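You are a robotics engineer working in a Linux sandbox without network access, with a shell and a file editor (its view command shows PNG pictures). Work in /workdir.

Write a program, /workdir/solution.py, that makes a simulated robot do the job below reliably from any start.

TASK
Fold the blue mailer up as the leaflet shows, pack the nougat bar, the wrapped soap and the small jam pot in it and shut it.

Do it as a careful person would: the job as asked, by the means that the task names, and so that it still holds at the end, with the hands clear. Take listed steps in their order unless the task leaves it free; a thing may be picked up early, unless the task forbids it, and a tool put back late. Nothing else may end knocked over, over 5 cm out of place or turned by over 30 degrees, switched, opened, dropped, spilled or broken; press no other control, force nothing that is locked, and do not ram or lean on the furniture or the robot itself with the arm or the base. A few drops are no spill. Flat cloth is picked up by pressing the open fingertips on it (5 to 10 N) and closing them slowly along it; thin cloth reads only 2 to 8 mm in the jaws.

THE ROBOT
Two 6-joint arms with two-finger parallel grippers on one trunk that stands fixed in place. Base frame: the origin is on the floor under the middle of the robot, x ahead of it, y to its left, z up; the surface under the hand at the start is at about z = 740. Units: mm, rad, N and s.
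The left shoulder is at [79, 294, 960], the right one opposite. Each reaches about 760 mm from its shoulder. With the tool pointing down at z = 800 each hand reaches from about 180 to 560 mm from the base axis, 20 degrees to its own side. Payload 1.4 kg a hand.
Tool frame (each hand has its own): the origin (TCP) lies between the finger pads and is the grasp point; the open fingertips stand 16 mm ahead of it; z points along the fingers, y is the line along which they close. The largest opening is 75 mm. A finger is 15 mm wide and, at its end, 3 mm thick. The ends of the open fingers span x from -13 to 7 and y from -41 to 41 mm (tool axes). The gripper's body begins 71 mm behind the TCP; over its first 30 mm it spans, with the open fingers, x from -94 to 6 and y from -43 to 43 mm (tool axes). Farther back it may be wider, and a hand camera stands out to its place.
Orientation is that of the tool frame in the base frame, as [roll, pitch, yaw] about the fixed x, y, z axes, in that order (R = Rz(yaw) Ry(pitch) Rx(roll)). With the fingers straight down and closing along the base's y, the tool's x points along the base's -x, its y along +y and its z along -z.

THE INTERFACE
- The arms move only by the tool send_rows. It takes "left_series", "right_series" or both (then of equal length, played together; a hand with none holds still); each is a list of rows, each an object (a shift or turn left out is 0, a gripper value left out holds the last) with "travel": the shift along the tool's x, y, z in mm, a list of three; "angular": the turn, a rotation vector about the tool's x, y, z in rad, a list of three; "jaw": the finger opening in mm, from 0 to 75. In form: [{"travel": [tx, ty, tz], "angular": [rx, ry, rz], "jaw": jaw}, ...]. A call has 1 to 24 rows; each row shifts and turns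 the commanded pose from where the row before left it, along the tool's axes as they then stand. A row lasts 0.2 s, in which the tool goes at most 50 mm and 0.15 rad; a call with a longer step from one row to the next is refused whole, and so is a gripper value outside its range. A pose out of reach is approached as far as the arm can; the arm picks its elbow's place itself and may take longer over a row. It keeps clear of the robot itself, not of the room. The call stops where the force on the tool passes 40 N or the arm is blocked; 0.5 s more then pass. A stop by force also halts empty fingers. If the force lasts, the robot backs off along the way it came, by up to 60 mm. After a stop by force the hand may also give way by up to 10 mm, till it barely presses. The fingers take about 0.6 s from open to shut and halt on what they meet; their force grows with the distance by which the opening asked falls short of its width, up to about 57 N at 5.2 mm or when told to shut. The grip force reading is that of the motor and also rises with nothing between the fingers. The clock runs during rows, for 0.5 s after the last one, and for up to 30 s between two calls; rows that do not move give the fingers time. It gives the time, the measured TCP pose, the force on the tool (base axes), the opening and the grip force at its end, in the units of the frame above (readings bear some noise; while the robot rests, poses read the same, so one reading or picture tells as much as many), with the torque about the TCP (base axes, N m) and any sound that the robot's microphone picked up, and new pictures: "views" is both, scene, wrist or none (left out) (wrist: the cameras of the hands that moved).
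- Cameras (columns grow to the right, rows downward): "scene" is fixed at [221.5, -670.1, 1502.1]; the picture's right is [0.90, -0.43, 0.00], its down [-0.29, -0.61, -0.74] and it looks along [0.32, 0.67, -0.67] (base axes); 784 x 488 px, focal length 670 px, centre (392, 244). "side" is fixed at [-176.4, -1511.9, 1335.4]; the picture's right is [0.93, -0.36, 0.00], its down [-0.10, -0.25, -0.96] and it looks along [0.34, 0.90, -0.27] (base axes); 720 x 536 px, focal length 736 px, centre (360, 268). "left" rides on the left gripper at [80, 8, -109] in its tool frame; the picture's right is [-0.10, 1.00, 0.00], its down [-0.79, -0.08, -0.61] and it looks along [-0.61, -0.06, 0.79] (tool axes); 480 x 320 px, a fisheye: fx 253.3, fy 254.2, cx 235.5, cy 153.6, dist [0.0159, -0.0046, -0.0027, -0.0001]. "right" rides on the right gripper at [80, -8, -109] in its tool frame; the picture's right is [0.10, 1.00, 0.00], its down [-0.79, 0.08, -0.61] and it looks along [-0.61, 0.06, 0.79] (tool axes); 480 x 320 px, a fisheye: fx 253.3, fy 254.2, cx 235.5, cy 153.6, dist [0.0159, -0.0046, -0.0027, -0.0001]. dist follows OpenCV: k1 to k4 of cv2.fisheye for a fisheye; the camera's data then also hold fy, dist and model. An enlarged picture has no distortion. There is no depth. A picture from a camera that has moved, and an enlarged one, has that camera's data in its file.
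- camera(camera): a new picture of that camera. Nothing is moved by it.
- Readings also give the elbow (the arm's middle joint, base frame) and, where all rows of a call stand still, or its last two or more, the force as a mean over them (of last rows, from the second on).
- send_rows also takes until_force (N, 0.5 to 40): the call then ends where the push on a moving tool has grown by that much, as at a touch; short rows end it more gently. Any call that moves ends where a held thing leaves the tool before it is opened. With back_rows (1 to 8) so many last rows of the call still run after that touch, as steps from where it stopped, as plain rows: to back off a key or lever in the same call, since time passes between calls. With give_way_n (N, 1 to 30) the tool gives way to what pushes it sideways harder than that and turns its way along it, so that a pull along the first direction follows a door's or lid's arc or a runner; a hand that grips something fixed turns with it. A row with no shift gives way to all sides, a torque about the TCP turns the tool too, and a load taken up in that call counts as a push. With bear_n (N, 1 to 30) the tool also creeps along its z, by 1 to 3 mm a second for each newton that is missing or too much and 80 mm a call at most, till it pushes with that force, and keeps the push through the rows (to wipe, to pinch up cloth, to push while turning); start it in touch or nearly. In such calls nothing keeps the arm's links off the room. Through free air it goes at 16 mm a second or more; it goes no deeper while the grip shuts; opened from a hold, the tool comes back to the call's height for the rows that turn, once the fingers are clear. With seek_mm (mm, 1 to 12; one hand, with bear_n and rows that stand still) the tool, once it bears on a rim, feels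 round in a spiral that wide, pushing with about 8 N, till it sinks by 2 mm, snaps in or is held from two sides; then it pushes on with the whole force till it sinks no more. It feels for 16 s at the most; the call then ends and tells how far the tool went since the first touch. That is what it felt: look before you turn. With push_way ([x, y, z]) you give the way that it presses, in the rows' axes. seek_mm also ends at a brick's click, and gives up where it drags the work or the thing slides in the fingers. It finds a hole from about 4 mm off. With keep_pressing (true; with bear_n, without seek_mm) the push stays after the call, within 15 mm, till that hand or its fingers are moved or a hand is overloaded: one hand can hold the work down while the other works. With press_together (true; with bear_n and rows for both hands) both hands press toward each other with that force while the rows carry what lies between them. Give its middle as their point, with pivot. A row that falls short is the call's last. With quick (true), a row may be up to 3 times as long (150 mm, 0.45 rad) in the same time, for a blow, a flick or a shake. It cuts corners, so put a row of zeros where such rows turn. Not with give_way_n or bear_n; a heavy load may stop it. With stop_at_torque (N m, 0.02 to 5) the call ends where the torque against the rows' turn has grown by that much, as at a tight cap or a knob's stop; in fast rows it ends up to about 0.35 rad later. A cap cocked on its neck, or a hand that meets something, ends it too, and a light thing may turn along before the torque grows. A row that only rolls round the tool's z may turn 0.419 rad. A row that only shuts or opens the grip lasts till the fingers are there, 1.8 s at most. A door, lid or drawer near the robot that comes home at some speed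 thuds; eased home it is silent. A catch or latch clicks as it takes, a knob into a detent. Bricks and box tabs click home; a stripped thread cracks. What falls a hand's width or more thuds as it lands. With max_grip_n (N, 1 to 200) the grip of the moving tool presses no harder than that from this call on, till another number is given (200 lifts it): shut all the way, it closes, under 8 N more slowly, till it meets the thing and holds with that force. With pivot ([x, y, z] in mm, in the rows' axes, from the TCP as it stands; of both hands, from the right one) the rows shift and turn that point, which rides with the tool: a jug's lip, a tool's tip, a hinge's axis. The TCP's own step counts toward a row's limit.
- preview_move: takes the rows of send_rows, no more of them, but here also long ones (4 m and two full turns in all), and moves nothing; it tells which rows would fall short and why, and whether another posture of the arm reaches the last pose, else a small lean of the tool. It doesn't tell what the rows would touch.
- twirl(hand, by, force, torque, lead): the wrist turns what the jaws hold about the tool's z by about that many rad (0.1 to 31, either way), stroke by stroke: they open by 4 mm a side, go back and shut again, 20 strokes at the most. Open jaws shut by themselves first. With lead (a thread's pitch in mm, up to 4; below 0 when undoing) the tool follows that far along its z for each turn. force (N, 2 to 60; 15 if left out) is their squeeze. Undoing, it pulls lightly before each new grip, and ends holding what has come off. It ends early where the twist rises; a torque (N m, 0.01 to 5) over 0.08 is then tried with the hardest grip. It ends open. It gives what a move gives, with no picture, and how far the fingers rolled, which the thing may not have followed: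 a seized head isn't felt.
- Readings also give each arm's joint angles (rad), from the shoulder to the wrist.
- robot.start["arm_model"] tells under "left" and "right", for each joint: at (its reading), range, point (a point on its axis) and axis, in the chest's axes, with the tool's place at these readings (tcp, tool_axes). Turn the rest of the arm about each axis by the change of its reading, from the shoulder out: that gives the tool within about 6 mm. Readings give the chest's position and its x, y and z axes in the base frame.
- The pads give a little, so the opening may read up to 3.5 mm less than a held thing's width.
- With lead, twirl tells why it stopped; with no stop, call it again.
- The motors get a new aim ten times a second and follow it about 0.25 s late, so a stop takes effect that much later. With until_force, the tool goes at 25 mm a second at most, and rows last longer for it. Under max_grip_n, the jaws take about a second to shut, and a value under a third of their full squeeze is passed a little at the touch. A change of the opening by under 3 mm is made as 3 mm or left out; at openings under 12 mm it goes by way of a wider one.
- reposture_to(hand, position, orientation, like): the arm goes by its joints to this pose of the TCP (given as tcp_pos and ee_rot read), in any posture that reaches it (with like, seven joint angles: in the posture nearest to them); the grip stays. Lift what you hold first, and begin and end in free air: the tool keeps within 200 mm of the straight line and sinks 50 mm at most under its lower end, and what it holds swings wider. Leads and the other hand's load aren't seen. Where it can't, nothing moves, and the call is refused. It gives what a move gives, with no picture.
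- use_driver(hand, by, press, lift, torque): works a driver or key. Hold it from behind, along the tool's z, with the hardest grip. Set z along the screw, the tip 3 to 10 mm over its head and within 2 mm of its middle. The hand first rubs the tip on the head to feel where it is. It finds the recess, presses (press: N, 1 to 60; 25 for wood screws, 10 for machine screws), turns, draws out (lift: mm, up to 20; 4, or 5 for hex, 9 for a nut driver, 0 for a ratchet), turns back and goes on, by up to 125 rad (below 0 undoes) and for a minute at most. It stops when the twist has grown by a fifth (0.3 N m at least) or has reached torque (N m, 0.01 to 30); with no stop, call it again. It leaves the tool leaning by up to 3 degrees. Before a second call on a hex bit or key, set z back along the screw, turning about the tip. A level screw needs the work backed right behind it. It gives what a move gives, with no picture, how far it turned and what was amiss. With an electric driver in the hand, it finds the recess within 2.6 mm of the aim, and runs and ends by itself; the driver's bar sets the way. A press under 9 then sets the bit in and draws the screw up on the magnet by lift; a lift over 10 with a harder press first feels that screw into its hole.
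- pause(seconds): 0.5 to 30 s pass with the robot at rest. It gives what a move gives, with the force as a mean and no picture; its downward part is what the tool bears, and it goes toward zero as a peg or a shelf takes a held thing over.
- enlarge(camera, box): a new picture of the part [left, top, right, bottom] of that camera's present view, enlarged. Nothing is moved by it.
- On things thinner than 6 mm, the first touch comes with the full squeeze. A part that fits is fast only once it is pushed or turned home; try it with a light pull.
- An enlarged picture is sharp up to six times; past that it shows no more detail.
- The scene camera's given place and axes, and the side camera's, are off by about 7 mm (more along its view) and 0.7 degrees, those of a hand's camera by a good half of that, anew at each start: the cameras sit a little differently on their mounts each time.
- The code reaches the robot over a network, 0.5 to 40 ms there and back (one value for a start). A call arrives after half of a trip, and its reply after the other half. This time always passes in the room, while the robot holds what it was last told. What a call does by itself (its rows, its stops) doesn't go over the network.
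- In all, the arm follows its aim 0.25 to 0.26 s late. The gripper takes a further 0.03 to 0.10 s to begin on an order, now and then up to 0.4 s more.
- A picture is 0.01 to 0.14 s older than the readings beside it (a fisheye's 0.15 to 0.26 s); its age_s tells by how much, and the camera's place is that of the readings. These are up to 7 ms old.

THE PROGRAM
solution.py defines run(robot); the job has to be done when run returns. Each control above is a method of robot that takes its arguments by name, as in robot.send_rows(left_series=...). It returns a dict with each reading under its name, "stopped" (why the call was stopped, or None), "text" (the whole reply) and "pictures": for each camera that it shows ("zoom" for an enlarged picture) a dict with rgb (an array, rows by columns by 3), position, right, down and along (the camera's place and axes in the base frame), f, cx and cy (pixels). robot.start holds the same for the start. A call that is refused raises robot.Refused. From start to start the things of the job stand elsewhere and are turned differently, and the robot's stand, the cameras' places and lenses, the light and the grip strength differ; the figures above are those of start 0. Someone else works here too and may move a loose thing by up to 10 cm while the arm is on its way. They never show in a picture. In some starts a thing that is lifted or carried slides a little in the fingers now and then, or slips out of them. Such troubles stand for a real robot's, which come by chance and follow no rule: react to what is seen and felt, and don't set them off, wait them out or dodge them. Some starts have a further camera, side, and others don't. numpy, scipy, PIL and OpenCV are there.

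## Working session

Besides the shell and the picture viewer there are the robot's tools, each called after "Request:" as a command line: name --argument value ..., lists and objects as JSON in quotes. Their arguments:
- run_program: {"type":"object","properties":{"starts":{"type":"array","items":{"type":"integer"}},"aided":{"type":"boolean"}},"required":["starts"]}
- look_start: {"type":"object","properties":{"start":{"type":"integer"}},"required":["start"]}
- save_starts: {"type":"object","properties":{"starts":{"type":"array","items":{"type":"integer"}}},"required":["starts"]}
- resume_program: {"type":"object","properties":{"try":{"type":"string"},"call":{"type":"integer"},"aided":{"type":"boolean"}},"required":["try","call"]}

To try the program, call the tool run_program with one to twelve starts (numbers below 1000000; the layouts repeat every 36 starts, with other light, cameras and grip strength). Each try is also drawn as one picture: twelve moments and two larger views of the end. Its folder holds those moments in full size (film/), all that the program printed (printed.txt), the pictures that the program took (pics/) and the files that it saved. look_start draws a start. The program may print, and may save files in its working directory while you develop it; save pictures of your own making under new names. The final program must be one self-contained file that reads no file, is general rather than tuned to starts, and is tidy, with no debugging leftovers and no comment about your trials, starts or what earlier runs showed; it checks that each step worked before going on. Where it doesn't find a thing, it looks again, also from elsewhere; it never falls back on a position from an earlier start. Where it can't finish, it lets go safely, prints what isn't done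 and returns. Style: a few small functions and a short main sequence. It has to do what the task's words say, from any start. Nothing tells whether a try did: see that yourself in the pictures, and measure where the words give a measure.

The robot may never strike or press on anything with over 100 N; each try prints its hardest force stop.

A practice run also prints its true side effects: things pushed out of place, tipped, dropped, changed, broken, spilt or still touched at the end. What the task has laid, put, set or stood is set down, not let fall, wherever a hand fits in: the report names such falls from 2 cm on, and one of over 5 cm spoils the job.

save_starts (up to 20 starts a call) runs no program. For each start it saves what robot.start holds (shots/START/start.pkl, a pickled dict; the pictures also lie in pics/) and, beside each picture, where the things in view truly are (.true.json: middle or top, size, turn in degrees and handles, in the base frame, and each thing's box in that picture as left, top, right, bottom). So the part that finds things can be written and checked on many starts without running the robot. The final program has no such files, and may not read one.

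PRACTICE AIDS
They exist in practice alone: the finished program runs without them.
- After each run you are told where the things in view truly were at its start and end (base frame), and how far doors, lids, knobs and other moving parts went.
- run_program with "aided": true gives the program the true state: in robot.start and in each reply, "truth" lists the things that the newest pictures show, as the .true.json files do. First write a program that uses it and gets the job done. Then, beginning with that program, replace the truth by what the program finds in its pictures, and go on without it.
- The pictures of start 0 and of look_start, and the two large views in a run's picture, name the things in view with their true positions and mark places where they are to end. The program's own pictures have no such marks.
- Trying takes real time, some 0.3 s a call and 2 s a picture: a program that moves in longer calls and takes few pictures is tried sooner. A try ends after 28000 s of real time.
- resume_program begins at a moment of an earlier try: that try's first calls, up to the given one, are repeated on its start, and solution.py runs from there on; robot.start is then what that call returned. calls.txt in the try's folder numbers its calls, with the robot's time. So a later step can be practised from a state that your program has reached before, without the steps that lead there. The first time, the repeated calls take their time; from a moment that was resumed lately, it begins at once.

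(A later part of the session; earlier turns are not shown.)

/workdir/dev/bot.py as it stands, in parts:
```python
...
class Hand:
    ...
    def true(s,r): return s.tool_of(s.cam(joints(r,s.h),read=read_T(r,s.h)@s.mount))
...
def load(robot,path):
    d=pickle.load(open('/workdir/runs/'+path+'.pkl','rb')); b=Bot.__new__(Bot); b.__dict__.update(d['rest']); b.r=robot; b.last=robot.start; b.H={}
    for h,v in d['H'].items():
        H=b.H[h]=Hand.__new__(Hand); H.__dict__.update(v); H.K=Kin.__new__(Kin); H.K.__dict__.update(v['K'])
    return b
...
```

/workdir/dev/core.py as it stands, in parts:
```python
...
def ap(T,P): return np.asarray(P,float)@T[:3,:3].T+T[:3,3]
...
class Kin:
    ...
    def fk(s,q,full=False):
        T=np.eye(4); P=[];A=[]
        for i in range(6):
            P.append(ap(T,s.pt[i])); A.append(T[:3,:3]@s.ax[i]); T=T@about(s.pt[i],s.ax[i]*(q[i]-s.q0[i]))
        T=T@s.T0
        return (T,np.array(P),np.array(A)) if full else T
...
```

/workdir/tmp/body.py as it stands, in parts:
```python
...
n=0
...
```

```bash
cd /workdir; cat dev/core.py dev/bot.py
```

```text
import numpy as np, cv2, pickle, json
from scipy.spatial.transform import Rotation as Rot
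np.set_printoptions(precision=1,suppress=True,linewidth=200)
D=np.radians; deg=np.degrees; norm=np.linalg.norm
def vec(*a): return np.array(a,float)
def unit(v): v=np.asarray(v,float); return v/norm(v)
def rv(v): return cv2.Rodrigues(np.asarray(v,float))[0]
def logm(R): return Rot.from_matrix(R).as_rotvec()
def Rz(a): return rv([0,0,a])
def Ry(a): return rv([0,a,0])
def Rx(a): return rv([a,0,0])
def T_(R=None,p=None):
    T=np.eye(4)
    if R is not None: T[:3,:3]=R
    if p is not None: T[:3,3]=p
    return T
def inv(T): return T_(T[:3,:3].T,-T[:3,:3].T@T[:3,3])
def ap(T,P): return np.asarray(P,float)@T[:3,:3].T+T[:3,3]
def about(p,w):
    R=rv(w); return T_(R,p-R@p)
DOWN=np.diag([-1.,1,-1])
TABLE=740.; TH=2.5
# name: parent, hinge point, hinge axis, outline (flat, mailer frame; z=0 is the mid-plane)
def _panels():
    P={'base':(None,None,None,[(-56.5,-93.3),(56.5,-93.3),(56.5,93.3),(-56.5,93.3)]),
       'front':('base',(-56.5,0),(0,1),[(-56.5,-91),(-56.5,91),(-117.7,91),(-117.7,10),(-111,8),(-107.5,0),(-111,-8),(-117.7,-10),(-117.7,-91)]),
       'back':('base',(56.5,0),(0,-1),[(56.5,-91),(117.7,-91),(117.7,91),(56.5,91)]),
       'lid':('back',(117.7,0),(0,-1),[(117.7,-82),(227.5,-82),(227.5,82),(117.7,82)]),
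       'tuck':('lid',(227.5,0),(0,-1),[(227.5,-78),(262,-78),(270,-76),(277,-71),(281,-64),(282.5,-57),(282.5,57),(281,64),(277,71),(270,76),(262,78),(227.5,78)])}
    for n,s in(('L',1),('R',-1)):
        m=lambda pts:[(u,s*v) for u,v in pts]
        ear=[(60.3,89.9),(115.3,89.9),(113.5,118),(100,143.3),(64,143.3),(60.3,139.5)]
        P['fear'+n]=('front',(0,s*89.9),(s,0),m([(-u,v) for u,v in ear]))
        P['bear'+n]=('back',(0,s*89.9),(s,0),m(ear))
        P['outer'+n]=('base',(0,s*93.3),(s,0),m([(-56.5,93.3),(56.5,93.3),(58,98),(58,154.3),(-58,154.3),(-58,98)]))
        P['top'+n]=('outer'+n,(0,s*154.3),(s,0),m([(-54,154.3),(54,154.3),(54,161.1),(-54,161.1)]))
        P['inner'+n]=('top'+n,(0,s*161.1),(s,0),m([(-54,161.1),(54,161.1),(51,221.3),(-51,221.3)]))
        P['wing'+n]=('lid',(0,s*82),(s,0),m([(121,82),(221,82),(202.5,135),(167,135),(147,122.5),(132,108.5),(124,96)]))
    return P
PANELS=_panels()
def frames(ang):
    F={'base':np.eye(4)}
    for n,(par,p,a,_) in PANELS.items():
        if par: F[n]=F[par]@about(vec(*p,0),vec(*a,0)*D(ang.get(n,0)))
    return F
def box_T(x,y,yaw): return T_(Rz(yaw),[x,y,TABLE+TH/2])
def cam_T(c): return T_(np.stack([c['right'],c['down'],c['along']],1),c['position'])
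def project(c,Pc):
    x,y,z=Pc[...,0],Pc[...,1],Pc[...,2]
    if c.get('model')=='fisheye':
        r=np.maximum(np.hypot(x,y),1e-9); t=np.arctan2(r,z); k=c['dist']; t2=t*t
        s=t*(1+t2*(k[0]+t2*(k[1]+t2*(k[2]+t2*k[3]))))/r
    else: s=1/np.maximum(z,1e-3)
    return np.stack([c['cx']+c['f']*x*s,c['cy']+c.get('fy',c['f'])*y*s],-1)
def sample(im,uv):
    uv=np.asarray(uv,'f4')-.5
    return cv2.remap(im,uv[...,0],uv[...,1],cv2.INTER_LINEAR,borderMode=cv2.BORDER_REPLICATE)
def inside(poly,P):
    poly=np.asarray(poly,float); a=poly; b=np.roll(poly,-1,0); x=P[:,0,None]; y=P[:,1,None]
    c=((a[:,1]>y)!=(b[:,1]>y))&(x<(b[:,0]-a[:,0])*(y-a[:,1])/(b[:,1]-a[:,1]+1e-12)+a[:,0])
    return c.sum(1)%2==1
def outline(step=5):
    out=[]
    for n,(_,_,_,poly) in PANELS.items():
        poly=np.array(poly,float)
        for a,b in zip(poly,np.roll(poly,-1,0)):
            L=norm(b-a); k=int(L//step)
            if k<1: continue
            t=(b-a)/L; nn=vec(t[1],-t[0]); P=a+(b-a)*((np.arange(k)+.5)/k)[:,None]
            if inside(poly,P[:1]+nn*.3)[0]: nn=-nn
            free=np.ones(k,bool)
            for m,(_,_,_,q) in PANELS.items():
                for dd in(1,6): free&=~inside(q,P+nn*dd)
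            out+=[(n,*p,*nn) for p in P[free]]
    return [o[0] for o in out],np.array([o[1:3] for o in out]),np.array([o[3:] for o in out])
class Kin:
    def __init__(s,start,h):
        m=start['arm_model'][h]; i=[0,1,3,4,5,6]; o=np.array(start['chest position'])
        s.q0=np.array(m['at'])[i]; s.lim=np.array(m['range'])[i]; s.pt=np.array(m['point'])[i]+o
        s.ax=np.array([unit(a) for a in np.array(m['axis'])[i]])
        s.T0=T_(Rot.from_matrix(np.array(m['tool_axes']).T).as_matrix(),np.array(m['tcp'])+o)
    def fk(s,q,full=False):
        T=np.eye(4); P=[];A=[]
        for i in range(6):
            P.append(ap(T,s.pt[i])); A.append(T[:3,:3]@s.ax[i]); T=T@about(s.pt[i],s.ax[i]*(q[i]-s.q0[i]))
        T=T@s.T0
        return (T,np.array(P),np.array(A)) if full else T
    def ik(s,T,q):
        q=np.array(q,float)
        for _ in range(40):
            F,P,A=s.fk(q,True); e=np.r_[T[:3,3]-F[:3,3],200*logm(T[:3,:3]@F[:3,:3].T)]
            if norm(e)<.05: break
            J=np.vstack([np.cross(A,F[:3,3]-P).T,200*A.T])
            dq=np.linalg.solve(J.T@J+25*np.eye(6),J.T@e)
            q=np.clip(q+dq*min(1,.5/max(abs(dq).max(),1e-9)),s.lim[:,0],s.lim[:,1])
        return q,norm(e)
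def joints(r,h): return np.array(r[h+'_joint angles'])[[0,1,3,4,5,6]]
def read_T(r,h): return T_(Rot.from_euler('xyz',r[h+'_ee_rot']).as_matrix(),r[h+'_tcp_pos'])
LOG=open('log.txt','w')
def log(*a): print(*a,file=LOG,flush=True)
GIVE=1/np.array([200,280,240,20,14,10.])+D(np.array([0,.06,0,.46,.3,0]))
REC=[]
SAG=D(np.array([0,.06,0,.46,.3,0])); 
CAL_SD=np.r_[200*D(np.array([.5,.7,.7,3,2,4])),[200*D(.3)]*3,[6]*3,[200*D(.4)]*3,[10]*3]
TIP=vec(5,1.5,13.6)
class Hand:
    def __init__(s,start,h):
        s.h=h; s.side=1 if h=='left' else -1; s.K=Kin(start,h); s.cmd=read_T(start,h); s.q=joints(start,h); s.jaw=75
        s.mount=inv(s.cmd)@cam_T(start['pictures'][h]); s.x=np.zeros(18); s.shift=np.zeros(3)
    def sag(s,q):
        T,P,A=s.K.fk(q,True); g=ap(T,[-44,0,-100])*.7+P[5]*.35+P[4]*.45
        return SAG*np.array([np.cross(g-1.5*P[i],[0,0,-9.81e-3])@A[i] for i in range(6)])
    def cam(s,q,x=None,read=None,sag=None):
        x=s.x if x is None else x
        T=s.K.fk(q+x[:6]/200+(s.sag(q) if sag is None else sag))
        T=T@s.mount if read is None else T@inv(s.K.fk(q))@read
        return about(s.K.pt[0],x[12:15]/200)@T_(None,x[15:])@nudge(T,x[6:12])
    def tool_of(s,C): return C@inv(s.mount)@T_(None,s.shift)
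    def true(s,r): return s.tool_of(s.cam(joints(r,s.h),read=read_T(r,s.h)@s.mount))
    def loaded(s,C,q,f):
        if not f.any(): return C
        T,P,A=s.K.fk(q,True); tau=np.cross(A,ap(T,[0,0,16])-P)@f/1000
        return s.K.fk(q+tau*GIVE)@inv(T)@C
    def solve(s,T,q):
        C=T
        for _ in range(3):
            q,e=s.K.ik(C,q); C=T@inv(s.tool_of(s.cam(q)))@s.K.fk(q)
        return C,q,e
def tip_shift(c,T,jaw):
    f=smooth(c,1.); b=blueness(f); found=[]
    P=np.array([[TIP[0],sg*(jaw/2+TIP[1]),TIP[2]] for sg in(-1,1)])
    for u,v in project(c,ap(inv(T),P)).astype(int):
        x0,y0=max(0,u-55),max(0,v-55); w=b[y0:v+75,x0:u+55]
        m=cv2.morphologyEx((w<.55*np.median(w[:12])).astype('u1'),cv2.MORPH_OPEN,np.ones((3,3),'u1'))
        lab=cv2.connectedComponents(m)[1]; ids=lab[-1][lab[-1]>0]
        if not len(ids): return None
        ys,xs=np.nonzero(lab==np.bincount(ids).argmax()); top=ys.min()
        found.append([x0+xs[ys<top+5].mean()+.5,y0+top])
    res=lambda x:(project(c,ap(inv(T),P+x))-found).ravel()
    x,_=gn(res,np.zeros(3)); log('  tips',x,res(x))
    return x if abs(res(x)).max()<3 and norm(x)<14 else None
class Bot:
    def __init__(s,robot):
        s.r=robot; s.last=robot.start; s.H={h:Hand(robot.start,h) for h in('left','right')}; s.obs=[]; s.box=None; s.n=0; s.cams=robot.start['pictures']
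    def pose(s,h): return s.H[h].true(s.last)
    def aim(s,h):
        H=s.H[h]
        if getattr(H,'goal',None) is not None: return H.goal
        q,_=H.K.ik(H.cmd,H.q); return H.tool_of(H.cam(q))
    def run(s,paths,jaw={},step=40,turn=.13,push={},**kw):
        """paths: hand -> list of true poses (same length); played together"""
        cur={h:s.aim(h) for h in paths}; seq={h:[] for h in paths}
        for k in range(len(next(iter(paths.values())))):
            n=1
            for h in paths:
                E=inv(cur[h])@paths[h][k]; n=max(n,int(np.ceil(max(norm(E[:3,3])/step,norm(logm(E[:3,:3]))/turn))))
            for h in paths:
                A,B=cur[h],paths[h][k]; w=logm(A[:3,:3].T@B[:3,:3])
                seq[h]+=[T_(A[:3,:3]@rv(w*i/n),A[:3,3]+(B-A)[:3,3]*i/n) for i in range(1,n+1)]; cur[h]=B
        N=len(seq[h]); F0={h:getattr(s.H[h],'push',np.zeros(3)) for h in paths}
        for h in paths: s.H[h].push=np.array(push.get(h,np.zeros(3)),float)
        for i in range(0,N,24):
            args={}
            for h in paths:
                H=s.H[h]; rows=[]
                for j,T in enumerate(seq[h][i:i+24]):
                    C,H.q,e=H.solve(T,H.q); f=F0[h]+(H.push-F0[h])*min(1,(i+j+1)/min(N,3)); C=H.loaded(C,H.q,f); E=inv(H.cmd)@C; H.cmd=C; H.goal=T
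                    if e>2: log('  unreachable',h,T[:3,3],round(e,1),H.q)
                    rows.append({'travel':E[:3,3].tolist(),'angular':logm(E[:3,:3]).tolist(),**({'jaw':float(jaw[h])} if h in jaw else {})})
                args[h+'_series']=rows
            s.last=s.r.send_rows(**args,**(kw if i+24>=N else {k:v for k,v in kw.items() if k!='views'})); s.n+=1
            extra=[l for l in s.last['text'].split('\n') if not any(k in l for k in('clock','tcp_pos','ee_rot','_force','mean force','_torque','grip_width','joint angles','elbow','allow a turn','chest'))]
            if extra: log('   TEXT',extra)
            if s.last['stopped'] or 'out of reach' in s.last['text']:
                for h in paths: s.H[h].cmd=read_T(s.last,h); s.H[h].q=joints(s.last,h); s.H[h].goal=None; s.H[h].push=np.zeros(3)
                break
        for h in paths:
            if h in jaw: s.H[h].jaw=jaw[h]
            REC.append((h,s.H[h].K.ik(s.H[h].cmd,s.H[h].q)[0],joints(s.last,h),s.last[h+'_contact_force'],s.last[h+'_wrist_torque'],s.last['stopped'])); pickle.dump(REC,open('rec.pkl','wb'))
            M=s.pose(h); B=inv(s.B()) if s.box is not None else np.eye(4)
            log(s.n,h[0],s.last['clock'],'to',ap(B@cur[h],[0,0,16])+[0,0,TH/2],'err',B[:3,:3]@(M-cur[h])[:3,3],'F',B[:3,:3]@s.last[h+'_contact_force'],'w',s.last[h+'_grip_width'],s.last['stopped'] or '',s.last.get('sound',''))
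        return s.last
    def go(s,h,*Ts,jaw=None,push=(0,0,0),**kw): return s.run({h:list(Ts) or [s.aim(h)]},{} if jaw is None else {h:jaw},push={h:s.B()[:3,:3]@push if s.box is not None else push},**kw)
    def B(s): return box_T(*s.box)
    def cam(s,h,r): return s.H[h].cam(joints(r,h),read=cam_T(r['pictures'][h]))
    def observe_flat(s,h,r):
        c=r['pictures'][h]; T=s.cam(h,r); box=s.box
        if sum(o[0]==h for o in s.obs)<2: box=find_blank([(c,T)],s.box[2]+D(np.arange(-10,10.1,2)),s.box)[1:]
        fit=fit_flat(c,inv(box_T(*box))@T)
        if fit is None: log('no fit',h); return False
        q=joints(r,h); cov=np.linalg.inv(fit[1])*.4+np.diag([.6]*3+[.7]*3)**2
        s.obs.append((h,q,cam_T(c),s.H[h].sag(q),fit[0],np.linalg.cholesky(np.linalg.inv(cov)).T))
        def res(X,raw=False):
            out=[]; Bi=inv(box_T(X[0],X[1],X[2]/200))
            for h,q,rd,sg,M,W in s.obs:
                E=inv(M)@Bi@s.H[h].cam(q,X[3:21] if h=='left' else X[21:],rd,sg); e=np.r_[200*logm(E[:3,:3]),E[:3,3]]; out+=list(e if raw else W@e)
            return np.array(out) if raw else np.r_[out,X[3:]/np.tile(CAL_SD,2)]
        X=np.r_[s.box[:2],s.box[2]*200,s.H['left'].x,s.H['right'].x]; e0=res(X,True)[-6:]
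        X,_=gn(res,X,2); s.box=vec(X[0],X[1],X[2]/200); s.H['left'].x=X[3:21]; s.H['right'].x=X[21:]
        log('  cal',h,'pre',e0,'post',res(X,True)[-6:],'box',s.box[:2],round(deg(s.box[2]),2)); return True
def tool_R(az,lean=0,side=0,roll=0): return Rz(az)@Ry(-D(lean))@Rx(D(side))@Rz(D(roll))@DOWN
def calibrate(b):
    st=b.r.start; sc,*box=find_blank([(c,cam_T(c)) for c in st['pictures'].values()],D(np.arange(-70,71,3))); b.box=np.array(box); log('blank',sc,box)
    for h in('left','right'): b.observe_flat(h,st)
    for h,o in(('right','left'),('left','right')):
        H=b.H[h]; b.go(o,T_(DOWN,[270,-H.side*330,960])); c=ap(b.B(),[30,0,0]); d=c[:2]-H.K.pt[0][:2]; az=np.arctan2(d[1],d[0])
        for lean,side,roll,z in((10,0,0,170),(10,20,70,120),(35,0,60,130),(40,-15,-10,90),(30,10,-70,130),(0,-20,-70,110),(0,0,0,70)):
            for extra in range(0,60,5):
                R=tool_R(az,lean+extra,side,roll); T=T_(R,c+[0,0,z]-R@[0,0,1]*[1,1,0]*z)
                if H.K.ik(T,H.q)[1]<1: break
            b.go(h,T); r=b.go(h,views='wrist'); b.observe_flat(h,r)
        z=b.r.enlarge(camera=h,box=[150,90,330,170])['pictures']['zoom']; b.n+=1
        H.shift=tip_shift(z,inv(read_T(r,h))@cam_T(z),r[h+'_grip_width'])
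        b.go(h,T_(DOWN,[290,H.side*250,950]))
def save(b,name):
    pickle.dump({'H':{h:dict(H.__dict__,K=dict(H.K.__dict__)) for h,H in b.H.items()},'rest':{k:v for k,v in b.__dict__.items() if k not in('r','H','last','obs')}},open(name+'.pkl','wb')); log('SAVED',name,'at call',b.n)
def load(robot,path):
    d=pickle.load(open('/workdir/runs/'+path+'.pkl','rb')); b=Bot.__new__(Bot); b.__dict__.update(d['rest']); b.r=robot; b.last=robot.start; b.H={}
    for h,v in d['H'].items():
        H=b.H[h]=Hand.__new__(Hand); H.__dict__.update(v); H.K=Kin.__new__(Kin); H.K.__dict__.update(v['K'])
    return b
def truth(r):
    sh=lambda n:''.join(w[0] for w in n.split()[2:])
    return ' '.join(f"{sh(t['name'])}={t['now']:.0f}" for t in r.get('truth',[]) if 'now' in t and abs(t['now'])>.5)+' '+' '.join(f"{t['name'][:6]}{t['centre']} yaw{t['yaw']} tilt{t['tilt']}" for t in r.get('truth',[]) if t['name']=='blue mailer')
def snap(b,cam='side',half=170,at=(0,0,40)):
    c=b.cams[cam]; P=ap(b.B(),at); u,v=project(c,ap(inv(cam_T(c)),P)); k=half*c['f']/norm(P-c['position']); H,W=c['rgb'].shape[:2]
    r=b.r.enlarge(camera=cam,box=[max(0,int(u-k*W/H)),max(0,int(v-k)),min(W,int(u+k*W/H)),min(H,int(v+k))]); b.n+=1
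    b.k=getattr(b,'k',0)+1; cv2.imwrite(f's{b.k:03d}.png',r['pictures']['zoom']['rgb'][...,::-1]); log('   SNAP',b.k,truth(r)); return r
```

```bash
cd /workdir; cat dev/help.py dev/vis.py
```

```text
def at(R,pt,P): return T_(R,np.asarray(P,float)-R@np.asarray(pt,float))
def orient(b,h,z,y,P=(0,0,30),sign=None):
    """tool axes from directions in the box frame; returns R in box frame"""
    z=unit(z); y=unit(np.asarray(y,float)-z*(z@y)); H=b.H[h]; best=None
    for sg in ((1,-1) if sign is None else (sign,)):
        R=np.stack([np.cross(sg*y,z),sg*y,z],1); T=b.B()@at(R,(0,0,16),P)
        d=T[:2,3]-H.K.pt[0][:2]; q0=vec(-H.side*np.arctan2(d[1],d[0]),.5,1.5,1,1.57,0)
        q,e=H.K.ik(T,q0); c=e*10+abs(q[5])
        if best is None or c<best[0]: best=(c,R,q,e)
    log('   orient',h,'x',best[1][:,0],'q',best[2],'e',round(best[3],1)); return best[1]
def tip(b,h,R,*Ps,pt=(0,0,16),**kw):
    return b.go(h,*[b.B()@at(R,pt,vec(*P)-[0,0,TH/2]) for P in Ps],**kw)
def wsnap(b,h,box=None):
    r=b.r.enlarge(camera=h,box=box) if box else b.r.camera(camera=h); b.n+=1
    b.k=getattr(b,'k',0)+1; cv2.imwrite(f's{b.k:03d}.png',r['pictures']['zoom' if box else h]['rgb'][...,::-1]); log('   SNAP',b.k,truth(r)); return r
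def ang(r,name):
    for t in r.get('truth',[]):
        if t['name']=='blue mailer '+name: return t['now']
def refit(b,h,r=None,ranges=(16,10,6,4,3,3)):
    if r is None: r=b.r.camera(camera=h); b.n+=1; r={**b.last,**r}
    C=b.cam(h,r); fit=fit_flat(r['pictures'][h],inv(b.B())@C,ranges)
    if fit is None: log('refit failed'); return
    P=fit[0]; c=ap(inv(P),[0,0,0]); M=C@inv(P); b.box=vec(*M[:2,3],np.arctan2(M[1,0],M[0,0])); log('   refit',M[:3,3],round(deg(b.box[2]),1))
def arc(hinge,out,r,a,off=0):
    """point at radius r along a panel folded by a about a hinge through 'hinge', off = distance outside of it"""
    o=vec(*out,0); a=D(a); return vec(*hinge)+o*(r*np.cos(a)+off*np.sin(a))+vec(0,0,r*np.sin(a)-off*np.cos(a))
def tbox(r):
    t=[t for t in r.get('truth',[]) if t['name']=='blue mailer']
    return vec(*t[0]['centre'][:2],D(t[0]['yaw']+90)) if t else None
def tsync(b,cam='scene'):
    r=b.r.camera(camera=cam); b.n+=1; t=tbox(r)
    if t is not None:
        if not hasattr(b,'toff'): b.toff=b.box-t
        b.box=t+b.toff
    log('   T',truth(r)); return r
def toggle(b,h,R0,sg,u,v,amax,axis=(0,1,0),P=(0,0,-25),keep=False):
    R=lambda a:rv(vec(*axis)*D(a))@R0
    pt=(-1.5,sg*36,16); inw=np.cross(axis,(0,0,1)); p=vec(u,v,0)
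    tip(b,h,R(-2),p+[0,0,30],p+[0,0,6],pt=pt,jaw=72)
    tip(b,h,R(-2),p+[0,0,2.5],pt=pt,step=2,push=P)
    b.go(h,jaw=0,max_grip_n=10,push=P); w=b.last[h+'_grip_width']; pt=(-1.5,sg*w/2,16); p=p-inw*(72-w)/2
    b.go(h,*[b.B()@at(R(a),pt,p+[0,0,1.25]) for a in np.linspace(0,amax,8)[1:]],push=P); tsync(b)
    if keep: return
    b.go(h,jaw=75,push=P,max_grip_n=200); tip(b,h,R(10),p+[0,0,40],pt=pt); tsync(b)
def turn_wall(b,h,a0,a1,hg=(-56.5,0,1.25),ax=(0,1,0),push=(0,0,-4),**kw):
    T=inv(b.B())@b.pose(h); hg=vec(*hg)-[0,0,TH/2]
    return b.go(h,*[b.B()@about(hg,vec(*ax)*D(a))@T for a in np.linspace(0,a1-a0,int(abs(a1-a0)/6)+2)[1:]],push=push,**kw)
OUT_N,OUT_P,OUT_D=outline()
def smooth(c,s=.6): return cv2.GaussianBlur(c['rgb'].astype('f4'),(0,0),s)
def blueness(f): return (f[...,2]-f[...,0])/(f.sum(-1)+30)
def gn(res,x,n=3):
    for _ in range(n):
        r=res(x); J=np.stack([(res(x+1e-2*d)-r)/1e-2 for d in np.eye(len(x))],1)
        x=x-np.linalg.lstsq(J,r,rcond=None)[0]
    return x,J.T@J
def top_view(c,T,x0,y0,w,h,px,z=TABLE+TH):
    x,y=np.meshgrid(x0+px*np.arange(w),y0+px*np.arange(h))
    Pc=ap(inv(T),np.stack([x,y,0*x+z],-1)); uv=project(c,Pc); H,W=c['rgb'].shape[:2]
    ok=(Pc[...,2]>.3*norm(Pc,axis=-1))&(uv[...,0]>1)&(uv[...,0]<W-1)&(uv[...,1]>1)&(uv[...,1]<H-1)
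    return sample(smooth(c),uv),ok
def find_blank(views,yaws,near=None):
    px=5.; x0,y0=(-150,-850) if near is None else (near[0]-400,near[1]-400); w,h=(240,300) if near is None else (161,161)
    ev=np.zeros((h,w),'f4')
    for c,T in views:
        f,ok=top_view(c,T,x0,y0,w,h,px); b=blueness(f); ev+=ok*((b>.1)*1.-(b<-.08))
    best=(-1e9,)
    for a in yaws:
        t=np.zeros((133,133),'u1')
        for _,_,_,poly in PANELS.values(): cv2.fillPoly(t,[np.round((np.array(poly)@Rz(a)[:2,:2].T/px+66)*16).astype('i4')],1,shift=4)
        t=2.*t-cv2.dilate(t,np.ones((9,9),'u1'))
        m=cv2.matchTemplate(ev,t.astype('f4'),cv2.TM_CCORR); j,i=np.unravel_index(m.argmax(),m.shape)
        best=max(best,(m[j,i]/(t>0).sum(),x0+px*(i+66),y0+px*(j+66),a))
    return best
def edge_search(c,f,uv,n,rng):
    H,W=f.shape[:2]; s=np.arange(-rng-3,rng+3.01,.5); U=uv[:,None]+n[:,None]*s[None,:,None]
    F=sample(f,U); b=blueness(F); ok=(U[...,0]>2)&(U[...,0]<W-2)&(U[...,1]>2)&(U[...,1]<H-2)
    g=np.where((b[:,:-12]>.08)&(b[:,12:]<-.05)&ok[:,:-12]&ok[:,12:],b[:,4:-8]-b[:,8:-4],0); k=g.argmax(1)
    d=F[...,2]-F[...,0]; seg=np.take_along_axis(d,k[:,None]+np.arange(13),1)
    fr=np.clip((seg-seg[:,-1:])/(seg[:,:1]-seg[:,-1:]+1e-6),0,1)
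    return uv+n*(s[k]+.5*(fr.sum(1)-.5))[:,None],g.max(1)>.05
def nudge(T,x): return T@T_(rv(x[:3]/200),x[3:6])
def fit_flat(c,T,ranges=(16,10,6,4,3,3)):
    f=smooth(c); z=np.full((len(OUT_P),1),TH/2); P=np.c_[OUT_P,z]
    for rng in ranges:
        pr=lambda Q,T=T:project(c,ap(inv(T),Q))
        uv=pr(P); n=(pr(np.c_[OUT_P+OUT_D[:,::-1]*[1,-1],z])-uv)[:,::-1]*[1,-1]; n/=norm(n,axis=1)[:,None]+1e-9
        n*=np.sign(((pr(np.c_[OUT_P+OUT_D,z])-uv)*n).sum(1))[:,None]
        tgt,g=edge_search(c,f,uv,n,rng)
        if g.sum()<40: return None
        err=lambda x:((pr(P[g],nudge(T,x))-tgt[g])*n[g]).sum(1)
        x=np.zeros(6)
        for _ in range(4):
            w=1/np.sqrt(1+(err(x)/max(.4,rng/6))**2); x,Hs=gn(lambda x:np.r_[w*err(x),x*.01],x,1)
        e=abs(err(x)); T=nudge(T,x)
    return (T,Hs) if np.median(e)<.5 else None
```

```bash
cd /workdir; ls tmp | head -80; ls runs; ls pics | head; cat shots/6/pics/*scene*.true.json | head -c 5000
```

```text
a.png
b.png
body.py
cal1.pkl
cal14.pkl
cal25.pkl
fing.py
geo.py
k.py
m0.png
m1.png
m2.png
mont.py
rect.py
003_start0
004_start0
005_start8
006_start1
006_start14
006_start25
007_start1
008_start1
009_start1
010_start1
011_start6
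012_start6
013_start6
014_start6
015_start1
016_start1
017_start1
018_start1
019_start6
020_start6
021_start6
022_start6
023_start6
{"time_s": 0.0, "things": [{"name": "blue mailer", "centre": [442.0, -148.0, 741.0], "size": [186.0, 113.0, 3.0], "yaw": -97.0, "tilt": 0, "foot_top_z": [740.0, 743.0], "box": [305, 317, 417, 448]}, {"name": "nougat bar", "centre": [647.0, 109.0, 748.0], "size": [85.0, 30.0, 17.0], "yaw": 25.0, "tilt": 0, "foot_top_z": [740.0, 757.0], "box": [407, 201, 455, 239]}, {"name": "blue mailer inside", "top": [446.0, -148.0, 743.0], "size": [142.0, 86.0], "yaw": -97.0}, {"name": "wrapped soap", "centre": [545.0, 145.0, 750.0], "size": [58.0, 40.0, 20.0], "yaw": 156.0, "tilt": 0, "foot_top_z": [740.0, 760.0], "box": [346, 206, 384, 231]}, {"name": "small jam pot", "centre": [462.0, 127.0, 755.0], "size": [45.0, 45.0, 30.0], "yaw": -52.0, "tilt": 0, "foot_top_z": [740.0, 770.0], "box": [304, 218, 333, 250]}, {"name": "blue mailer front wall", "centre": [356.0, -137.0, 741.0], "moves": "turns", "axis": [0.13, 0.99, 0.0], "pivot": [386.0, -140.0, 741.0], "now": -0.0, "shut_open": [90.0, 0.0], "box": [261, 331, 323, 456]}, {"name": "blue mailer right front ear", "centre": [343.0, -251.0, 741.0], "handles": [[344.0, -271.0, 741.0]], "moves": "turns", "axis": [-0.99, 0.13, 0.0], "pivot": [344.0, -226.0, 741.0], "now": -0.0, "shut_open": [90.0, 0.0], "box": [273, 445, 325, 488]}, {"name": "blue mailer left front ear", "centre": [372.0, -23.0, 741.0], "handles": [[378.0, -4.0, 741.0]], "moves": "turns", "axis": [0.99, -0.13, 0.0], "pivot": [367.0, -47.0, 741.0], "now": -0.0, "shut_open": [90.0, 0.0], "box": [263, 304, 303, 337]}, {"name": "blue mailer right outer wall", "centre": [426.0, -271.0, 741.0], "moves": "turns", "axis": [-0.99, 0.13, 0.0], "pivot":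 [430.0, -240.0, 741.0], "now": -0.0, "shut_open": [90.0, 0.0], "box": [323, 430, 430, 488]}, {"name": "blue mailer left outer wall", "centre": [458.0, -25.0, 741.0], "moves": "turns", "axis": [0.99, -0.13, 0.0], "pivot": [454.0, -55.0, 741.0], "now": -0.0, "shut_open": [90.0, 0.0], "box": [300, 286, 386, 329]}, {"name": "blue mailer right wall top", "centre": [422.0, -304.0, 741.0], "moves": "turns", "axis": [-0.99, 0.13, 0.0], "pivot": [423.0, -301.0, 741.0], "now": 0.0, "shut_open": [90.0, 0.0], "box": [372, 477, 428, 488]}, {"name": "blue mailer left wall top", "centre": [462.0, 9.0, 741.0], "moves": "turns", "axis": [0.99, -0.13, 0.0], "pivot": [462.0, 6.0, 741.0], "now": -0.0, "shut_open": [90.0, 0.0], "box": [302, 283, 375, 297]}, {"name": "blue mailer right inner wall", "centre": [418.0, -337.0, 741.0], "handles": [[415.0, -359.0, 741.0]], "moves": "turns", "axis": [-0.99, 0.13, 0.0], "pivot": [422.0, -307.0, 741.0], "now": 0.0, "shut_open": [90.0, 0.0], "box": [401, 482, 429, 488]}, {"name": "blue mailer back wall", "centre": [529.0, -159.0, 741.0], "moves": "turns", "axis": [-0.13, -0.99, 0.0], "pivot": [498.0, -155.0, 741.0], "now": -0.0, "shut_open": [90.0, 0.0], "box": [386, 312, 465, 429]}, {"name": "blue mailer left inner wall", "centre": [466.0, 42.0, 741.0], "handles": [[469.0, 64.0, 741.0]], "moves": "turns", "axis": [0.99, -0.13, 0.0], "pivot": [463.0, 12.0, 741.0], "now": 0.0, "shut_open": [90.0, 0.0], "box": [300, 257, 375, 294]}, {"name": "blue mailer right back ear", "centre": [513.0, -272.0, 741.0], "handles": [[506.0, -291.0, 741.0]], "moves": "turns", "axis": [-0.99, 0.13, 0.0], "pivot": [518.0, -248.0, 741.0], "now": 0.0, "shut_open": [90.0, 0.0], "box": [418, 420, 468, 467]}]}
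```

View /workdir/start0/pics/000_scene.png

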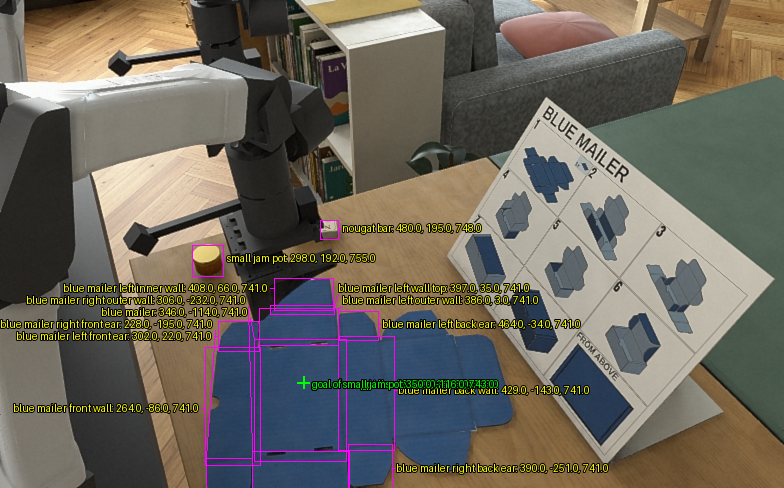

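```bash
cd /workdir; cat > tmp/lay.py <<'E'
import json,glob,numpy as np,pickle
out={}
for s in range(36):
    th={}
    for f in glob.glob(f'shots/{s}/pics/*.true.json'):
        for t in json.load(open(f))['things']: th[t['name']]=t
    m=th.get('blue mailer'); 
    if m is None: print(s,'none'); continue
    a=np.radians(m['yaw']+90); c=np.array(m['centre'][:2]); R=np.array([[np.cos(a),-np.sin(a)],[np.sin(a),np.cos(a)]])
    g={n:(np.array(th[n]['centre'][:2])-c)@R for n in th if not n.startswith('blue')}
    out[s]=(c,a,{n:(th[n]['centre'],th[n]['yaw']) for n in g})
    print(s,c.astype(int),round(np.degrees(a)),' '.join(f"{n.split()[-1][:3]}({v[0]:.0f},{v[1]:.0f})" for n,v in g.items()))
pickle.dump(out,open('tmp/lay.pkl','wb'))
E
python3 tmp/lay.py; cat tmp/body.py; ls runs/023_start6
```

```text
0 [ 346 -114] -19 bar(26,336) soa(-85,318) pot(-145,274)
1 [ 357 -116] 0 bar(249,229) soa(127,225) pot(-25,276)
2 [ 333 -110] 1 bar(190,310) soa(89,280) pot(-90,301)
3 [ 326 -225] 9 bar(116,347) soa(50,311) pot(-23,400)
4 [ 441 -288] -25 bar(-70,325) soa(-136,233) pot(-222,236)
5 [ 448 -145] 14 bar(266,264) soa(95,303) pot(213,200)
6 [ 442 -148] -7 bar(172,280) soa(67,303) pot(-14,275)
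7 [ 463 -234] -8 bar(-126,265) soa(6,282) pot(-155,339)
8 [ 456 -181] -5 bar(2,322) soa(207,250) pot(195,345)
9 [ 318 -105] -38 bar(-111,286) soa(-272,187) pot(-172,233)
10 [ 474 -308] -27 bar(85,355) soa(-126,297) pot(-184,236)
11 [ 442 -174] -11 bar(-5,299) soa(183,280) pot(78,219)
12 [ 382 -133] 5 bar(355,300) soa(188,234) pot(33,340)
13 [ 434 -195] -11 bar(112,341) soa(18,283) pot(-89,241)
14 [340 -13] 5 bar(332,164) soa(105,213) pot(230,194)
15 [ 395 -182] -15 bar(-52,331) soa(107,379) pot(43,320)
16 [425 -99] -29 bar(-120,264) soa(-12,313) pot(-226,150)
17 [ 449 -270] -27 bar(-72,308) soa(91,331) pot(-172,275)
18 [ 336 -187] 20 bar(314,245) soa(123,268) pot(61,347)
19 [ 381 -303] 19 bar(162,251) soa(79,313) pot(268,249)
20 [ 453 -168] 16 bar(-12,293) soa(168,214) pot(47,354)
21 [ 482 -168] 31 bar(262,160) soa(119,199) pot(83,306)
22 [ 390 -164] 33 bar(288,157) soa(181,227) pot(107,330)
23 [476 -27] -33 bar(-44,329) soa(9,252) pot(-187,196)
24 [ 468 -321] 19 bar(339,231) soa(148,295) pot(162,415)
25 [378 -53] 18 bar(148,266) soa(54,278) pot(-20,309)
26 [ 363 -165] 0 bar(322,283) soa(-8,316) pot(129,315)
27 [ 424 -146] 50 bar(350,101) soa(152,237) pot(220,155)
28 [ 446 -189] 17 bar(139,205) soa(307,133) pot(70,232)
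29 [ 480 -230] 7 bar(247,204) soa(-57,272) pot(79,336)
30 [ 416 -180] 18 bar(245,219) soa(155,229) pot(62,277)
31 [ 470 -162] 25 bar(309,298) soa(221,215) pot(153,313)
32 [ 352 -162] -12 bar(146,346) soa(-56,331) pot(-161,381)
33 [ 352 -233] -22 bar(6,288) soa(127,311) pot(-124,225)
34 [ 350 -266] 13 bar(48,276) soa(284,207) pot(220,321)
35 [ 425 -181] -11 bar(267,386) soa(-24,272) pot(113,291)
exec(open('dev/core.py').read())
import re,glob
st=pickle.load(open('shots/6/start.pkl','rb')); K=Kin(st,'right')
print(K.pt, K.T0[:3,3])
O=pickle.load(open(glob.glob('runs/*/prev.pkl')[0],'rb'))
from collections import Counter
print(Counter(re.sub(r'[\d.]+','N',t)[:110] for q,t in O).most_common(6))
n=0
for qs,t in O:
    m=re.search(r"row (\d+)[^;]*?robot's body",t)
    if m and n<36:
        n+=1; q=qs[int(m.group(1))-1]; T,P,A=K.fk(q,True); print(np.round(P[3]),np.round(P[4]),np.round(T[:3,3]),np.round(ap(T,[85,-8,-112])),q)
calls.txt
film
film.png
log.txt
pics
prev.pkl
printed.txt
rec.pkl
solution.py
```

```bash
cd /workdir; tail -32 runs/023_start6/solution.py; python3 tmp/body.py | cut -c1-200 | head -30
```

```text
    if t is not None:
        if not hasattr(b,'toff'): b.toff=b.box-t
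        b.box=t+b.toff
    log('   T',truth(r)); return r
def toggle(b,h,R0,sg,u,v,amax,axis=(0,1,0),P=(0,0,-25),keep=False):
    R=lambda a:rv(vec(*axis)*D(a))@R0
    pt=(-1.5,sg*36,16); inw=np.cross(axis,(0,0,1)); p=vec(u,v,0)
    tip(b,h,R(-2),p+[0,0,30],p+[0,0,6],pt=pt,jaw=72)
    tip(b,h,R(-2),p+[0,0,2.5],pt=pt,step=2,push=P)
    b.go(h,jaw=0,max_grip_n=10,push=P); w=b.last[h+'_grip_width']; pt=(-1.5,sg*w/2,16); p=p-inw*(72-w)/2
    b.go(h,*[b.B()@at(R(a),pt,p+[0,0,1.25]) for a in np.linspace(0,amax,8)[1:]],push=P); tsync(b)
    if keep: return
    b.go(h,jaw=75,push=P,max_grip_n=200); tip(b,h,R(10),p+[0,0,40],pt=pt); tsync(b)
def turn_wall(b,h,a0,a1,hg=(-56.5,0,1.25),ax=(0,1,0),push=(0,0,-4),**kw):
    T=inv(b.B())@b.pose(h); hg=vec(*hg)-[0,0,TH/2]
    return b.go(h,*[b.B()@about(hg,vec(*ax)*D(a))@T for a in np.linspace(0,a1-a0,int(abs(a1-a0)/6)+2)[1:]],push=push,**kw)
import re
def run(robot):
    b=Bot(robot); rng=np.random.default_rng(0); out=[]
    b.go('left',T_(DOWN,[250,480,960])); b.go('right',T_(DOWN,[380,-200,900]))
    H=b.H['right']; n=0
    while n<260:
        az=D(rng.uniform(-60,120)); lean=rng.uniform(10,80); roll=rng.uniform(-110,110)
        T=T_(tool_R(az,lean,0,roll),[rng.uniform(150,400),rng.uniform(-400,80),rng.uniform(745,900)])
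        q=H.q; qs=[]; A=H.cmd; w=logm(A[:3,:3].T@T[:3,:3]); rows=[]; P=A
        for i in range(1,25):
            C=T_(A[:3,:3]@rv(w*i/24),A[:3,3]+(T-A)[:3,3]*i/24); q,e=H.K.ik(C,q)
            if e>1: break
            E=inv(P)@C; P=C; qs.append(q); rows.append({'travel':E[:3,3].tolist(),'angular':logm(E[:3,:3]).tolist()})
        if len(rows)<12 or H.K.fk(qs[-1],True)[1][3,0]>230: continue
        t=robot.preview_move(right_series=rows)['text']; out.append((qs,t)); n+=1
    pickle.dump(out,open('prev.pkl','wb'))
[[  60.  -300.   919. ]
 [  77.6 -290.5  959.9]
 [ 125.  -264.9 1218.3]
 [ 343.8 -147.1 1261.9]
 [ 378.5 -128.4 1187.8]
 [ 343.6 -147.1 1152.6]] [ 299.3 -146.9 1021.7]
[('every row is in reach', 125), ("right hand would fall short: row N, N, N, N (row N: the arm would meet the robot's body; short by N mm and N r", 22), ("right hand would fall short: row N, N, N, N, 
[ 160. -148. 1103.] [ 198.  -92. 1053.] [182. -33. 888.] [ 86. -25. 991.] [ 1.  -0.2  2.5  0.4  1.6  1.7]
[ 182.  -24. 1080.] [ 204.   24. 1015.] [217. -12. 838.] [273. -97. 936.] [ 1.2  0.3  2.1  0.6  1.5 -1.1]
[ 103. -177.  956.] [ 130. -101.  930.] [ 269. -141.  817.] [ 187. -245.  864.] [ 1.2  0.4  3.  -0.9  2.4 -0.7]
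[ 249.   56. 1017.] [256.  69. 934.] [274. -62. 809.] [148. -36. 867.] [1.1 0.7 1.7 1.  2.3 1. ]
[ 110. -213. 1041.] [ 152. -140. 1039.] [ 272. -114.  900.] [ 144. -161.  864.] [ 1.  -0.5  2.9 -0.4  2.2  0.4]
[ 227.  -40. 1041.] [241. -18. 962.] [ 250. -115.  812.] [130. -63. 862.] [1.  0.4 2.1 0.8 2.2 1.3]
[ 141. -138. 1017.] [175. -71. 979.] [247. -73. 810.] [ 229. -194.  879.] [ 1.1  0.1  2.7 -0.2  1.8 -0.8]
[ 143. -293. 1017.] [ 226. -285. 1008.] [ 316. -280.  845.] [ 181. -320.  841.] [ 0.1 -0.4  3.1 -0.4  1.5 -0.2]
[  88. -215. 1055.] [ 112. -145. 1016.] [ 221. -170.  871.] [ 181. -281.  947.] [ 1.2 -0.6  2.9  0.2  2.1 -0.8]
[ 197.   94. 1006.] [199. 100. 922.] [289. -41. 849.] [149. -49. 867.] [1.2 0.8 1.6 1.2 2.7 1. ]
[ 134. -180.  975.] [ 178. -110.  964.] [268. -63. 810.] [ 237. -199.  833.] [ 1.   0.2  2.9 -0.9  1.7 -0.7]
[ 187. -216. 1034.] [ 241. -180.  981.] [ 246. -203.  797.] [ 122. -227.  861.] [ 0.6 -0.1  2.8  0.1  1.8  0.4]
[ 179. -203. 1061.] [ 224. -167. 1000.] [ 186. -174.  819.] [  88. -224.  906.] [ 0.7 -0.3  2.7  0.4  1.6  0.4]
[ 178. -162. 1044.] [ 225. -107. 1001.] [232. -89. 817.] [ 188. -213.  867.] [ 0.9 -0.1  2.7 -0.   1.4 -0.3]
[ 243.  -34. 1044.] [272.   9. 978.] [317. -65. 818.] [181. -43. 850.] [1.  0.4 2.1 0.5 2.3 1. ]
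[ 204. -329. 1128.] [ 230. -334. 1049.] [ 184. -306.  884.] [ 212. -424.  957.] [-0.2 -0.5  2.5  1.2  1.2 -1.9]
[ 142. -330. 1067.] [ 193. -348. 1003.] [ 213. -265.  848.] [ 164. -395.  869.] [-0.3 -0.7  2.9  0.7  0.8 -1.5]
[  95.  -93. 1022.] [103. -43. 954.] [ 236. -138.  865.] [ 124. -212.  905.] [1.4 0.1 2.6 0.3 2.7 0.1]
[ 159. -184. 1063.] [ 198. -138. 1005.] [ 236. -188.  834.] [ 232. -282.  938.] [ 0.9 -0.3  2.7  0.4  1.7 -1. ]
[ 163. -117.  991.] [199. -54. 949.] [229.  11. 792.] [126.  37. 885.] [ 1.1  0.3  2.6 -0.3  1.8  2. ]
[ 160. -143. 1074.] [ 193.  -91. 1017.] [ 224. -136.  840.] [ 182. -239.  927.] [ 1.  -0.1  2.6  0.4  1.8 -0.4]
[ 119.  131. 1049.] [121. 149. 967.] [214.  44. 853.] [ 75.  28. 873.] [1.4 0.8 1.4 1.2 2.5 1.2]
[ 181. -301. 1014.] [ 260. -301.  986.] [ 306. -251.  813.] [ 182. -314.  829.] [-0.  -0.2  2.9 -0.4  1.2 -0.2]
```

View /workdir/start0/pics/000_side.png

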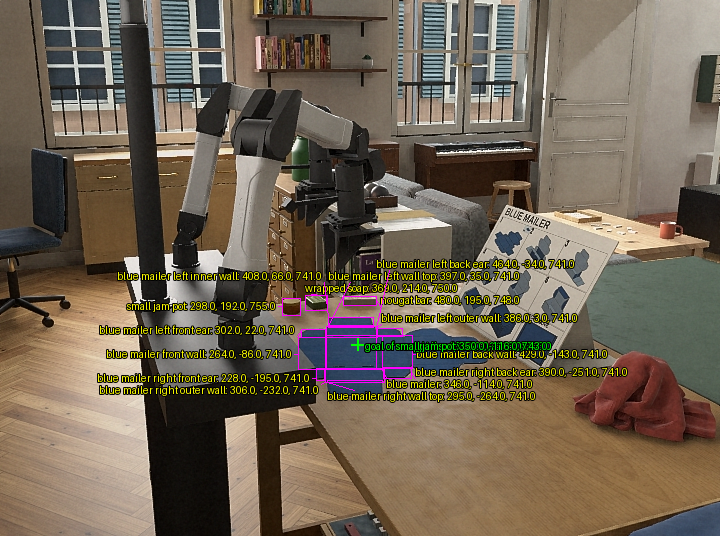

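```bash
cd /workdir; cat > tmp/body2.py <<'E'
exec(open('dev/core.py').read())
import re,glob
from scipy.optimize import differential_evolution
st=pickle.load(open('shots/6/start.pkl','rb')); K=Kin(st,'right')
O=pickle.load(open('runs/023_start6/prev.pkl','rb'))
free=[];blk=[]
for qs,t in O:
    m=re.search(r"row (\d+)[^;]*?robot's body",t)
    if m:
        k=int(m.group(1))-1; blk.append(qs[k]); free+=qs[max(0,k-3):k]
    elif 'every row' in t: free+=qs[-3:]
print(len(free),len(blk))
def pts(q):
    T,P,A=K.fk(q,True)
    L=[(85,-8,-112),(-44,0,-150),(-44,0,-100),(-85,0,-70),(0,30,-70),(0,-30,-70),(0,0,0),(-44,0,-186)]
    return np.vstack([ap(T,L),P[3],P[4]])
F=np.array([pts(q) for q in free]); B=np.array([pts(q) for q in blk])
def dist(P,x):
    xb,zb=x[:2]; r=x[2:12]
    d=np.hypot(np.maximum(P[...,0]-xb,0),np.maximum(P[...,2]-zb,0))-r
    cyl=np.hypot(np.maximum(np.hypot(P[...,0]-60,P[...,1]+300)-x[12],0),np.maximum(P[...,2]-x[13],0))-r
    return np.minimum(d,cyl)
def cost(x):
    f=dist(F,x).min(1); b=dist(B,x).min(1)
    return np.minimum(np.maximum(-f,0),20).sum()/2+np.minimum(np.maximum(b,0),20).sum()
r=differential_evolution(cost,[(60,160),(850,960)]+[(5,80)]*10+[(20,120),(850,1050)],seed=0,maxiter=300,popsize=12,tol=1e-4)
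print(r.fun,r.x)
d=dist(B,r.x); print(np.bincount(d.argmin(1),minlength=10))
for q,p,dd in zip(blk,B,d):
    if dd.min()>4: print('miss',round(dd.min()),dd.argmin(),q,p[0],p[1],p[8])
f=dist(F,r.x); print('false',(f.min(1)<-4).sum(),np.sort(f.min(1))[:12])
E
python3 tmp/body2.py | cut -c1-170
```

```text
780 135
264.8780834348297 [160.  850.   20.   39.1  11.4  63.   39.9  27.1  46.3  28.2  45.3  50.   56.1 980.6]
[64  5  0 18 25  4 17  0  2  0]
miss 7 3 [ 1.2  0.3  2.1  0.6  1.5 -1.1] [272.6 -97.2 935.9] [188.4  -8.  991.6] [ 182.4  -24.2 1080.2]
miss 10 4 [ 1.2 -0.6  2.9  0.2  2.1 -0.8] [ 181.4 -281.2  947.4] [ 111.7 -171.3  982.2] [  88.3 -214.7 1055.5]
miss 5 3 [ 1.   0.2  2.9 -0.9  1.7 -0.7] [ 237.  -198.7  832.7] [ 174.8 -119.6  922.4] [ 134.4 -180.3  975.4]
miss 8 4 [ 1.  -0.1  2.6  0.4  1.8 -0.4] [ 181.5 -238.7  926.7] [ 178.9 -119.3  989.2] [ 160. -143. 1074.]
miss 5 4 [ 1.   0.1  2.4  0.5  1.6 -0.5] [ 210.3 -200.3  924.4] [197.5 -78.2 979.8] [ 186.3  -94.2 1068. ]
miss 7 6 [ 0.9 -0.5  2.6  0.5  1.6 -0.1] [ 130.1 -249.4  942.9] [ 178.3 -164.7 1035.9] [ 150.6 -196.2 1115.9]
miss 6 4 [ 1.1  0.   2.4  0.5  1.8 -0.4] [ 186.9 -213.   941.9] [172.3 -85.3 982.5] [ 161.   -98.1 1070.6]
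miss 7 6 [ 1.1  0.1  2.3  0.5  1.5 -0.7] [ 235.2 -162.6  925.7] [192.2 -54.5 993.5] [ 181.5  -76.6 1080.3]
false 27 [-27.4 -21.4 -21.  -19.9 -19.1 -17.8 -16.7 -12.1 -11.4 -11.  -10.9 -10.8]
```

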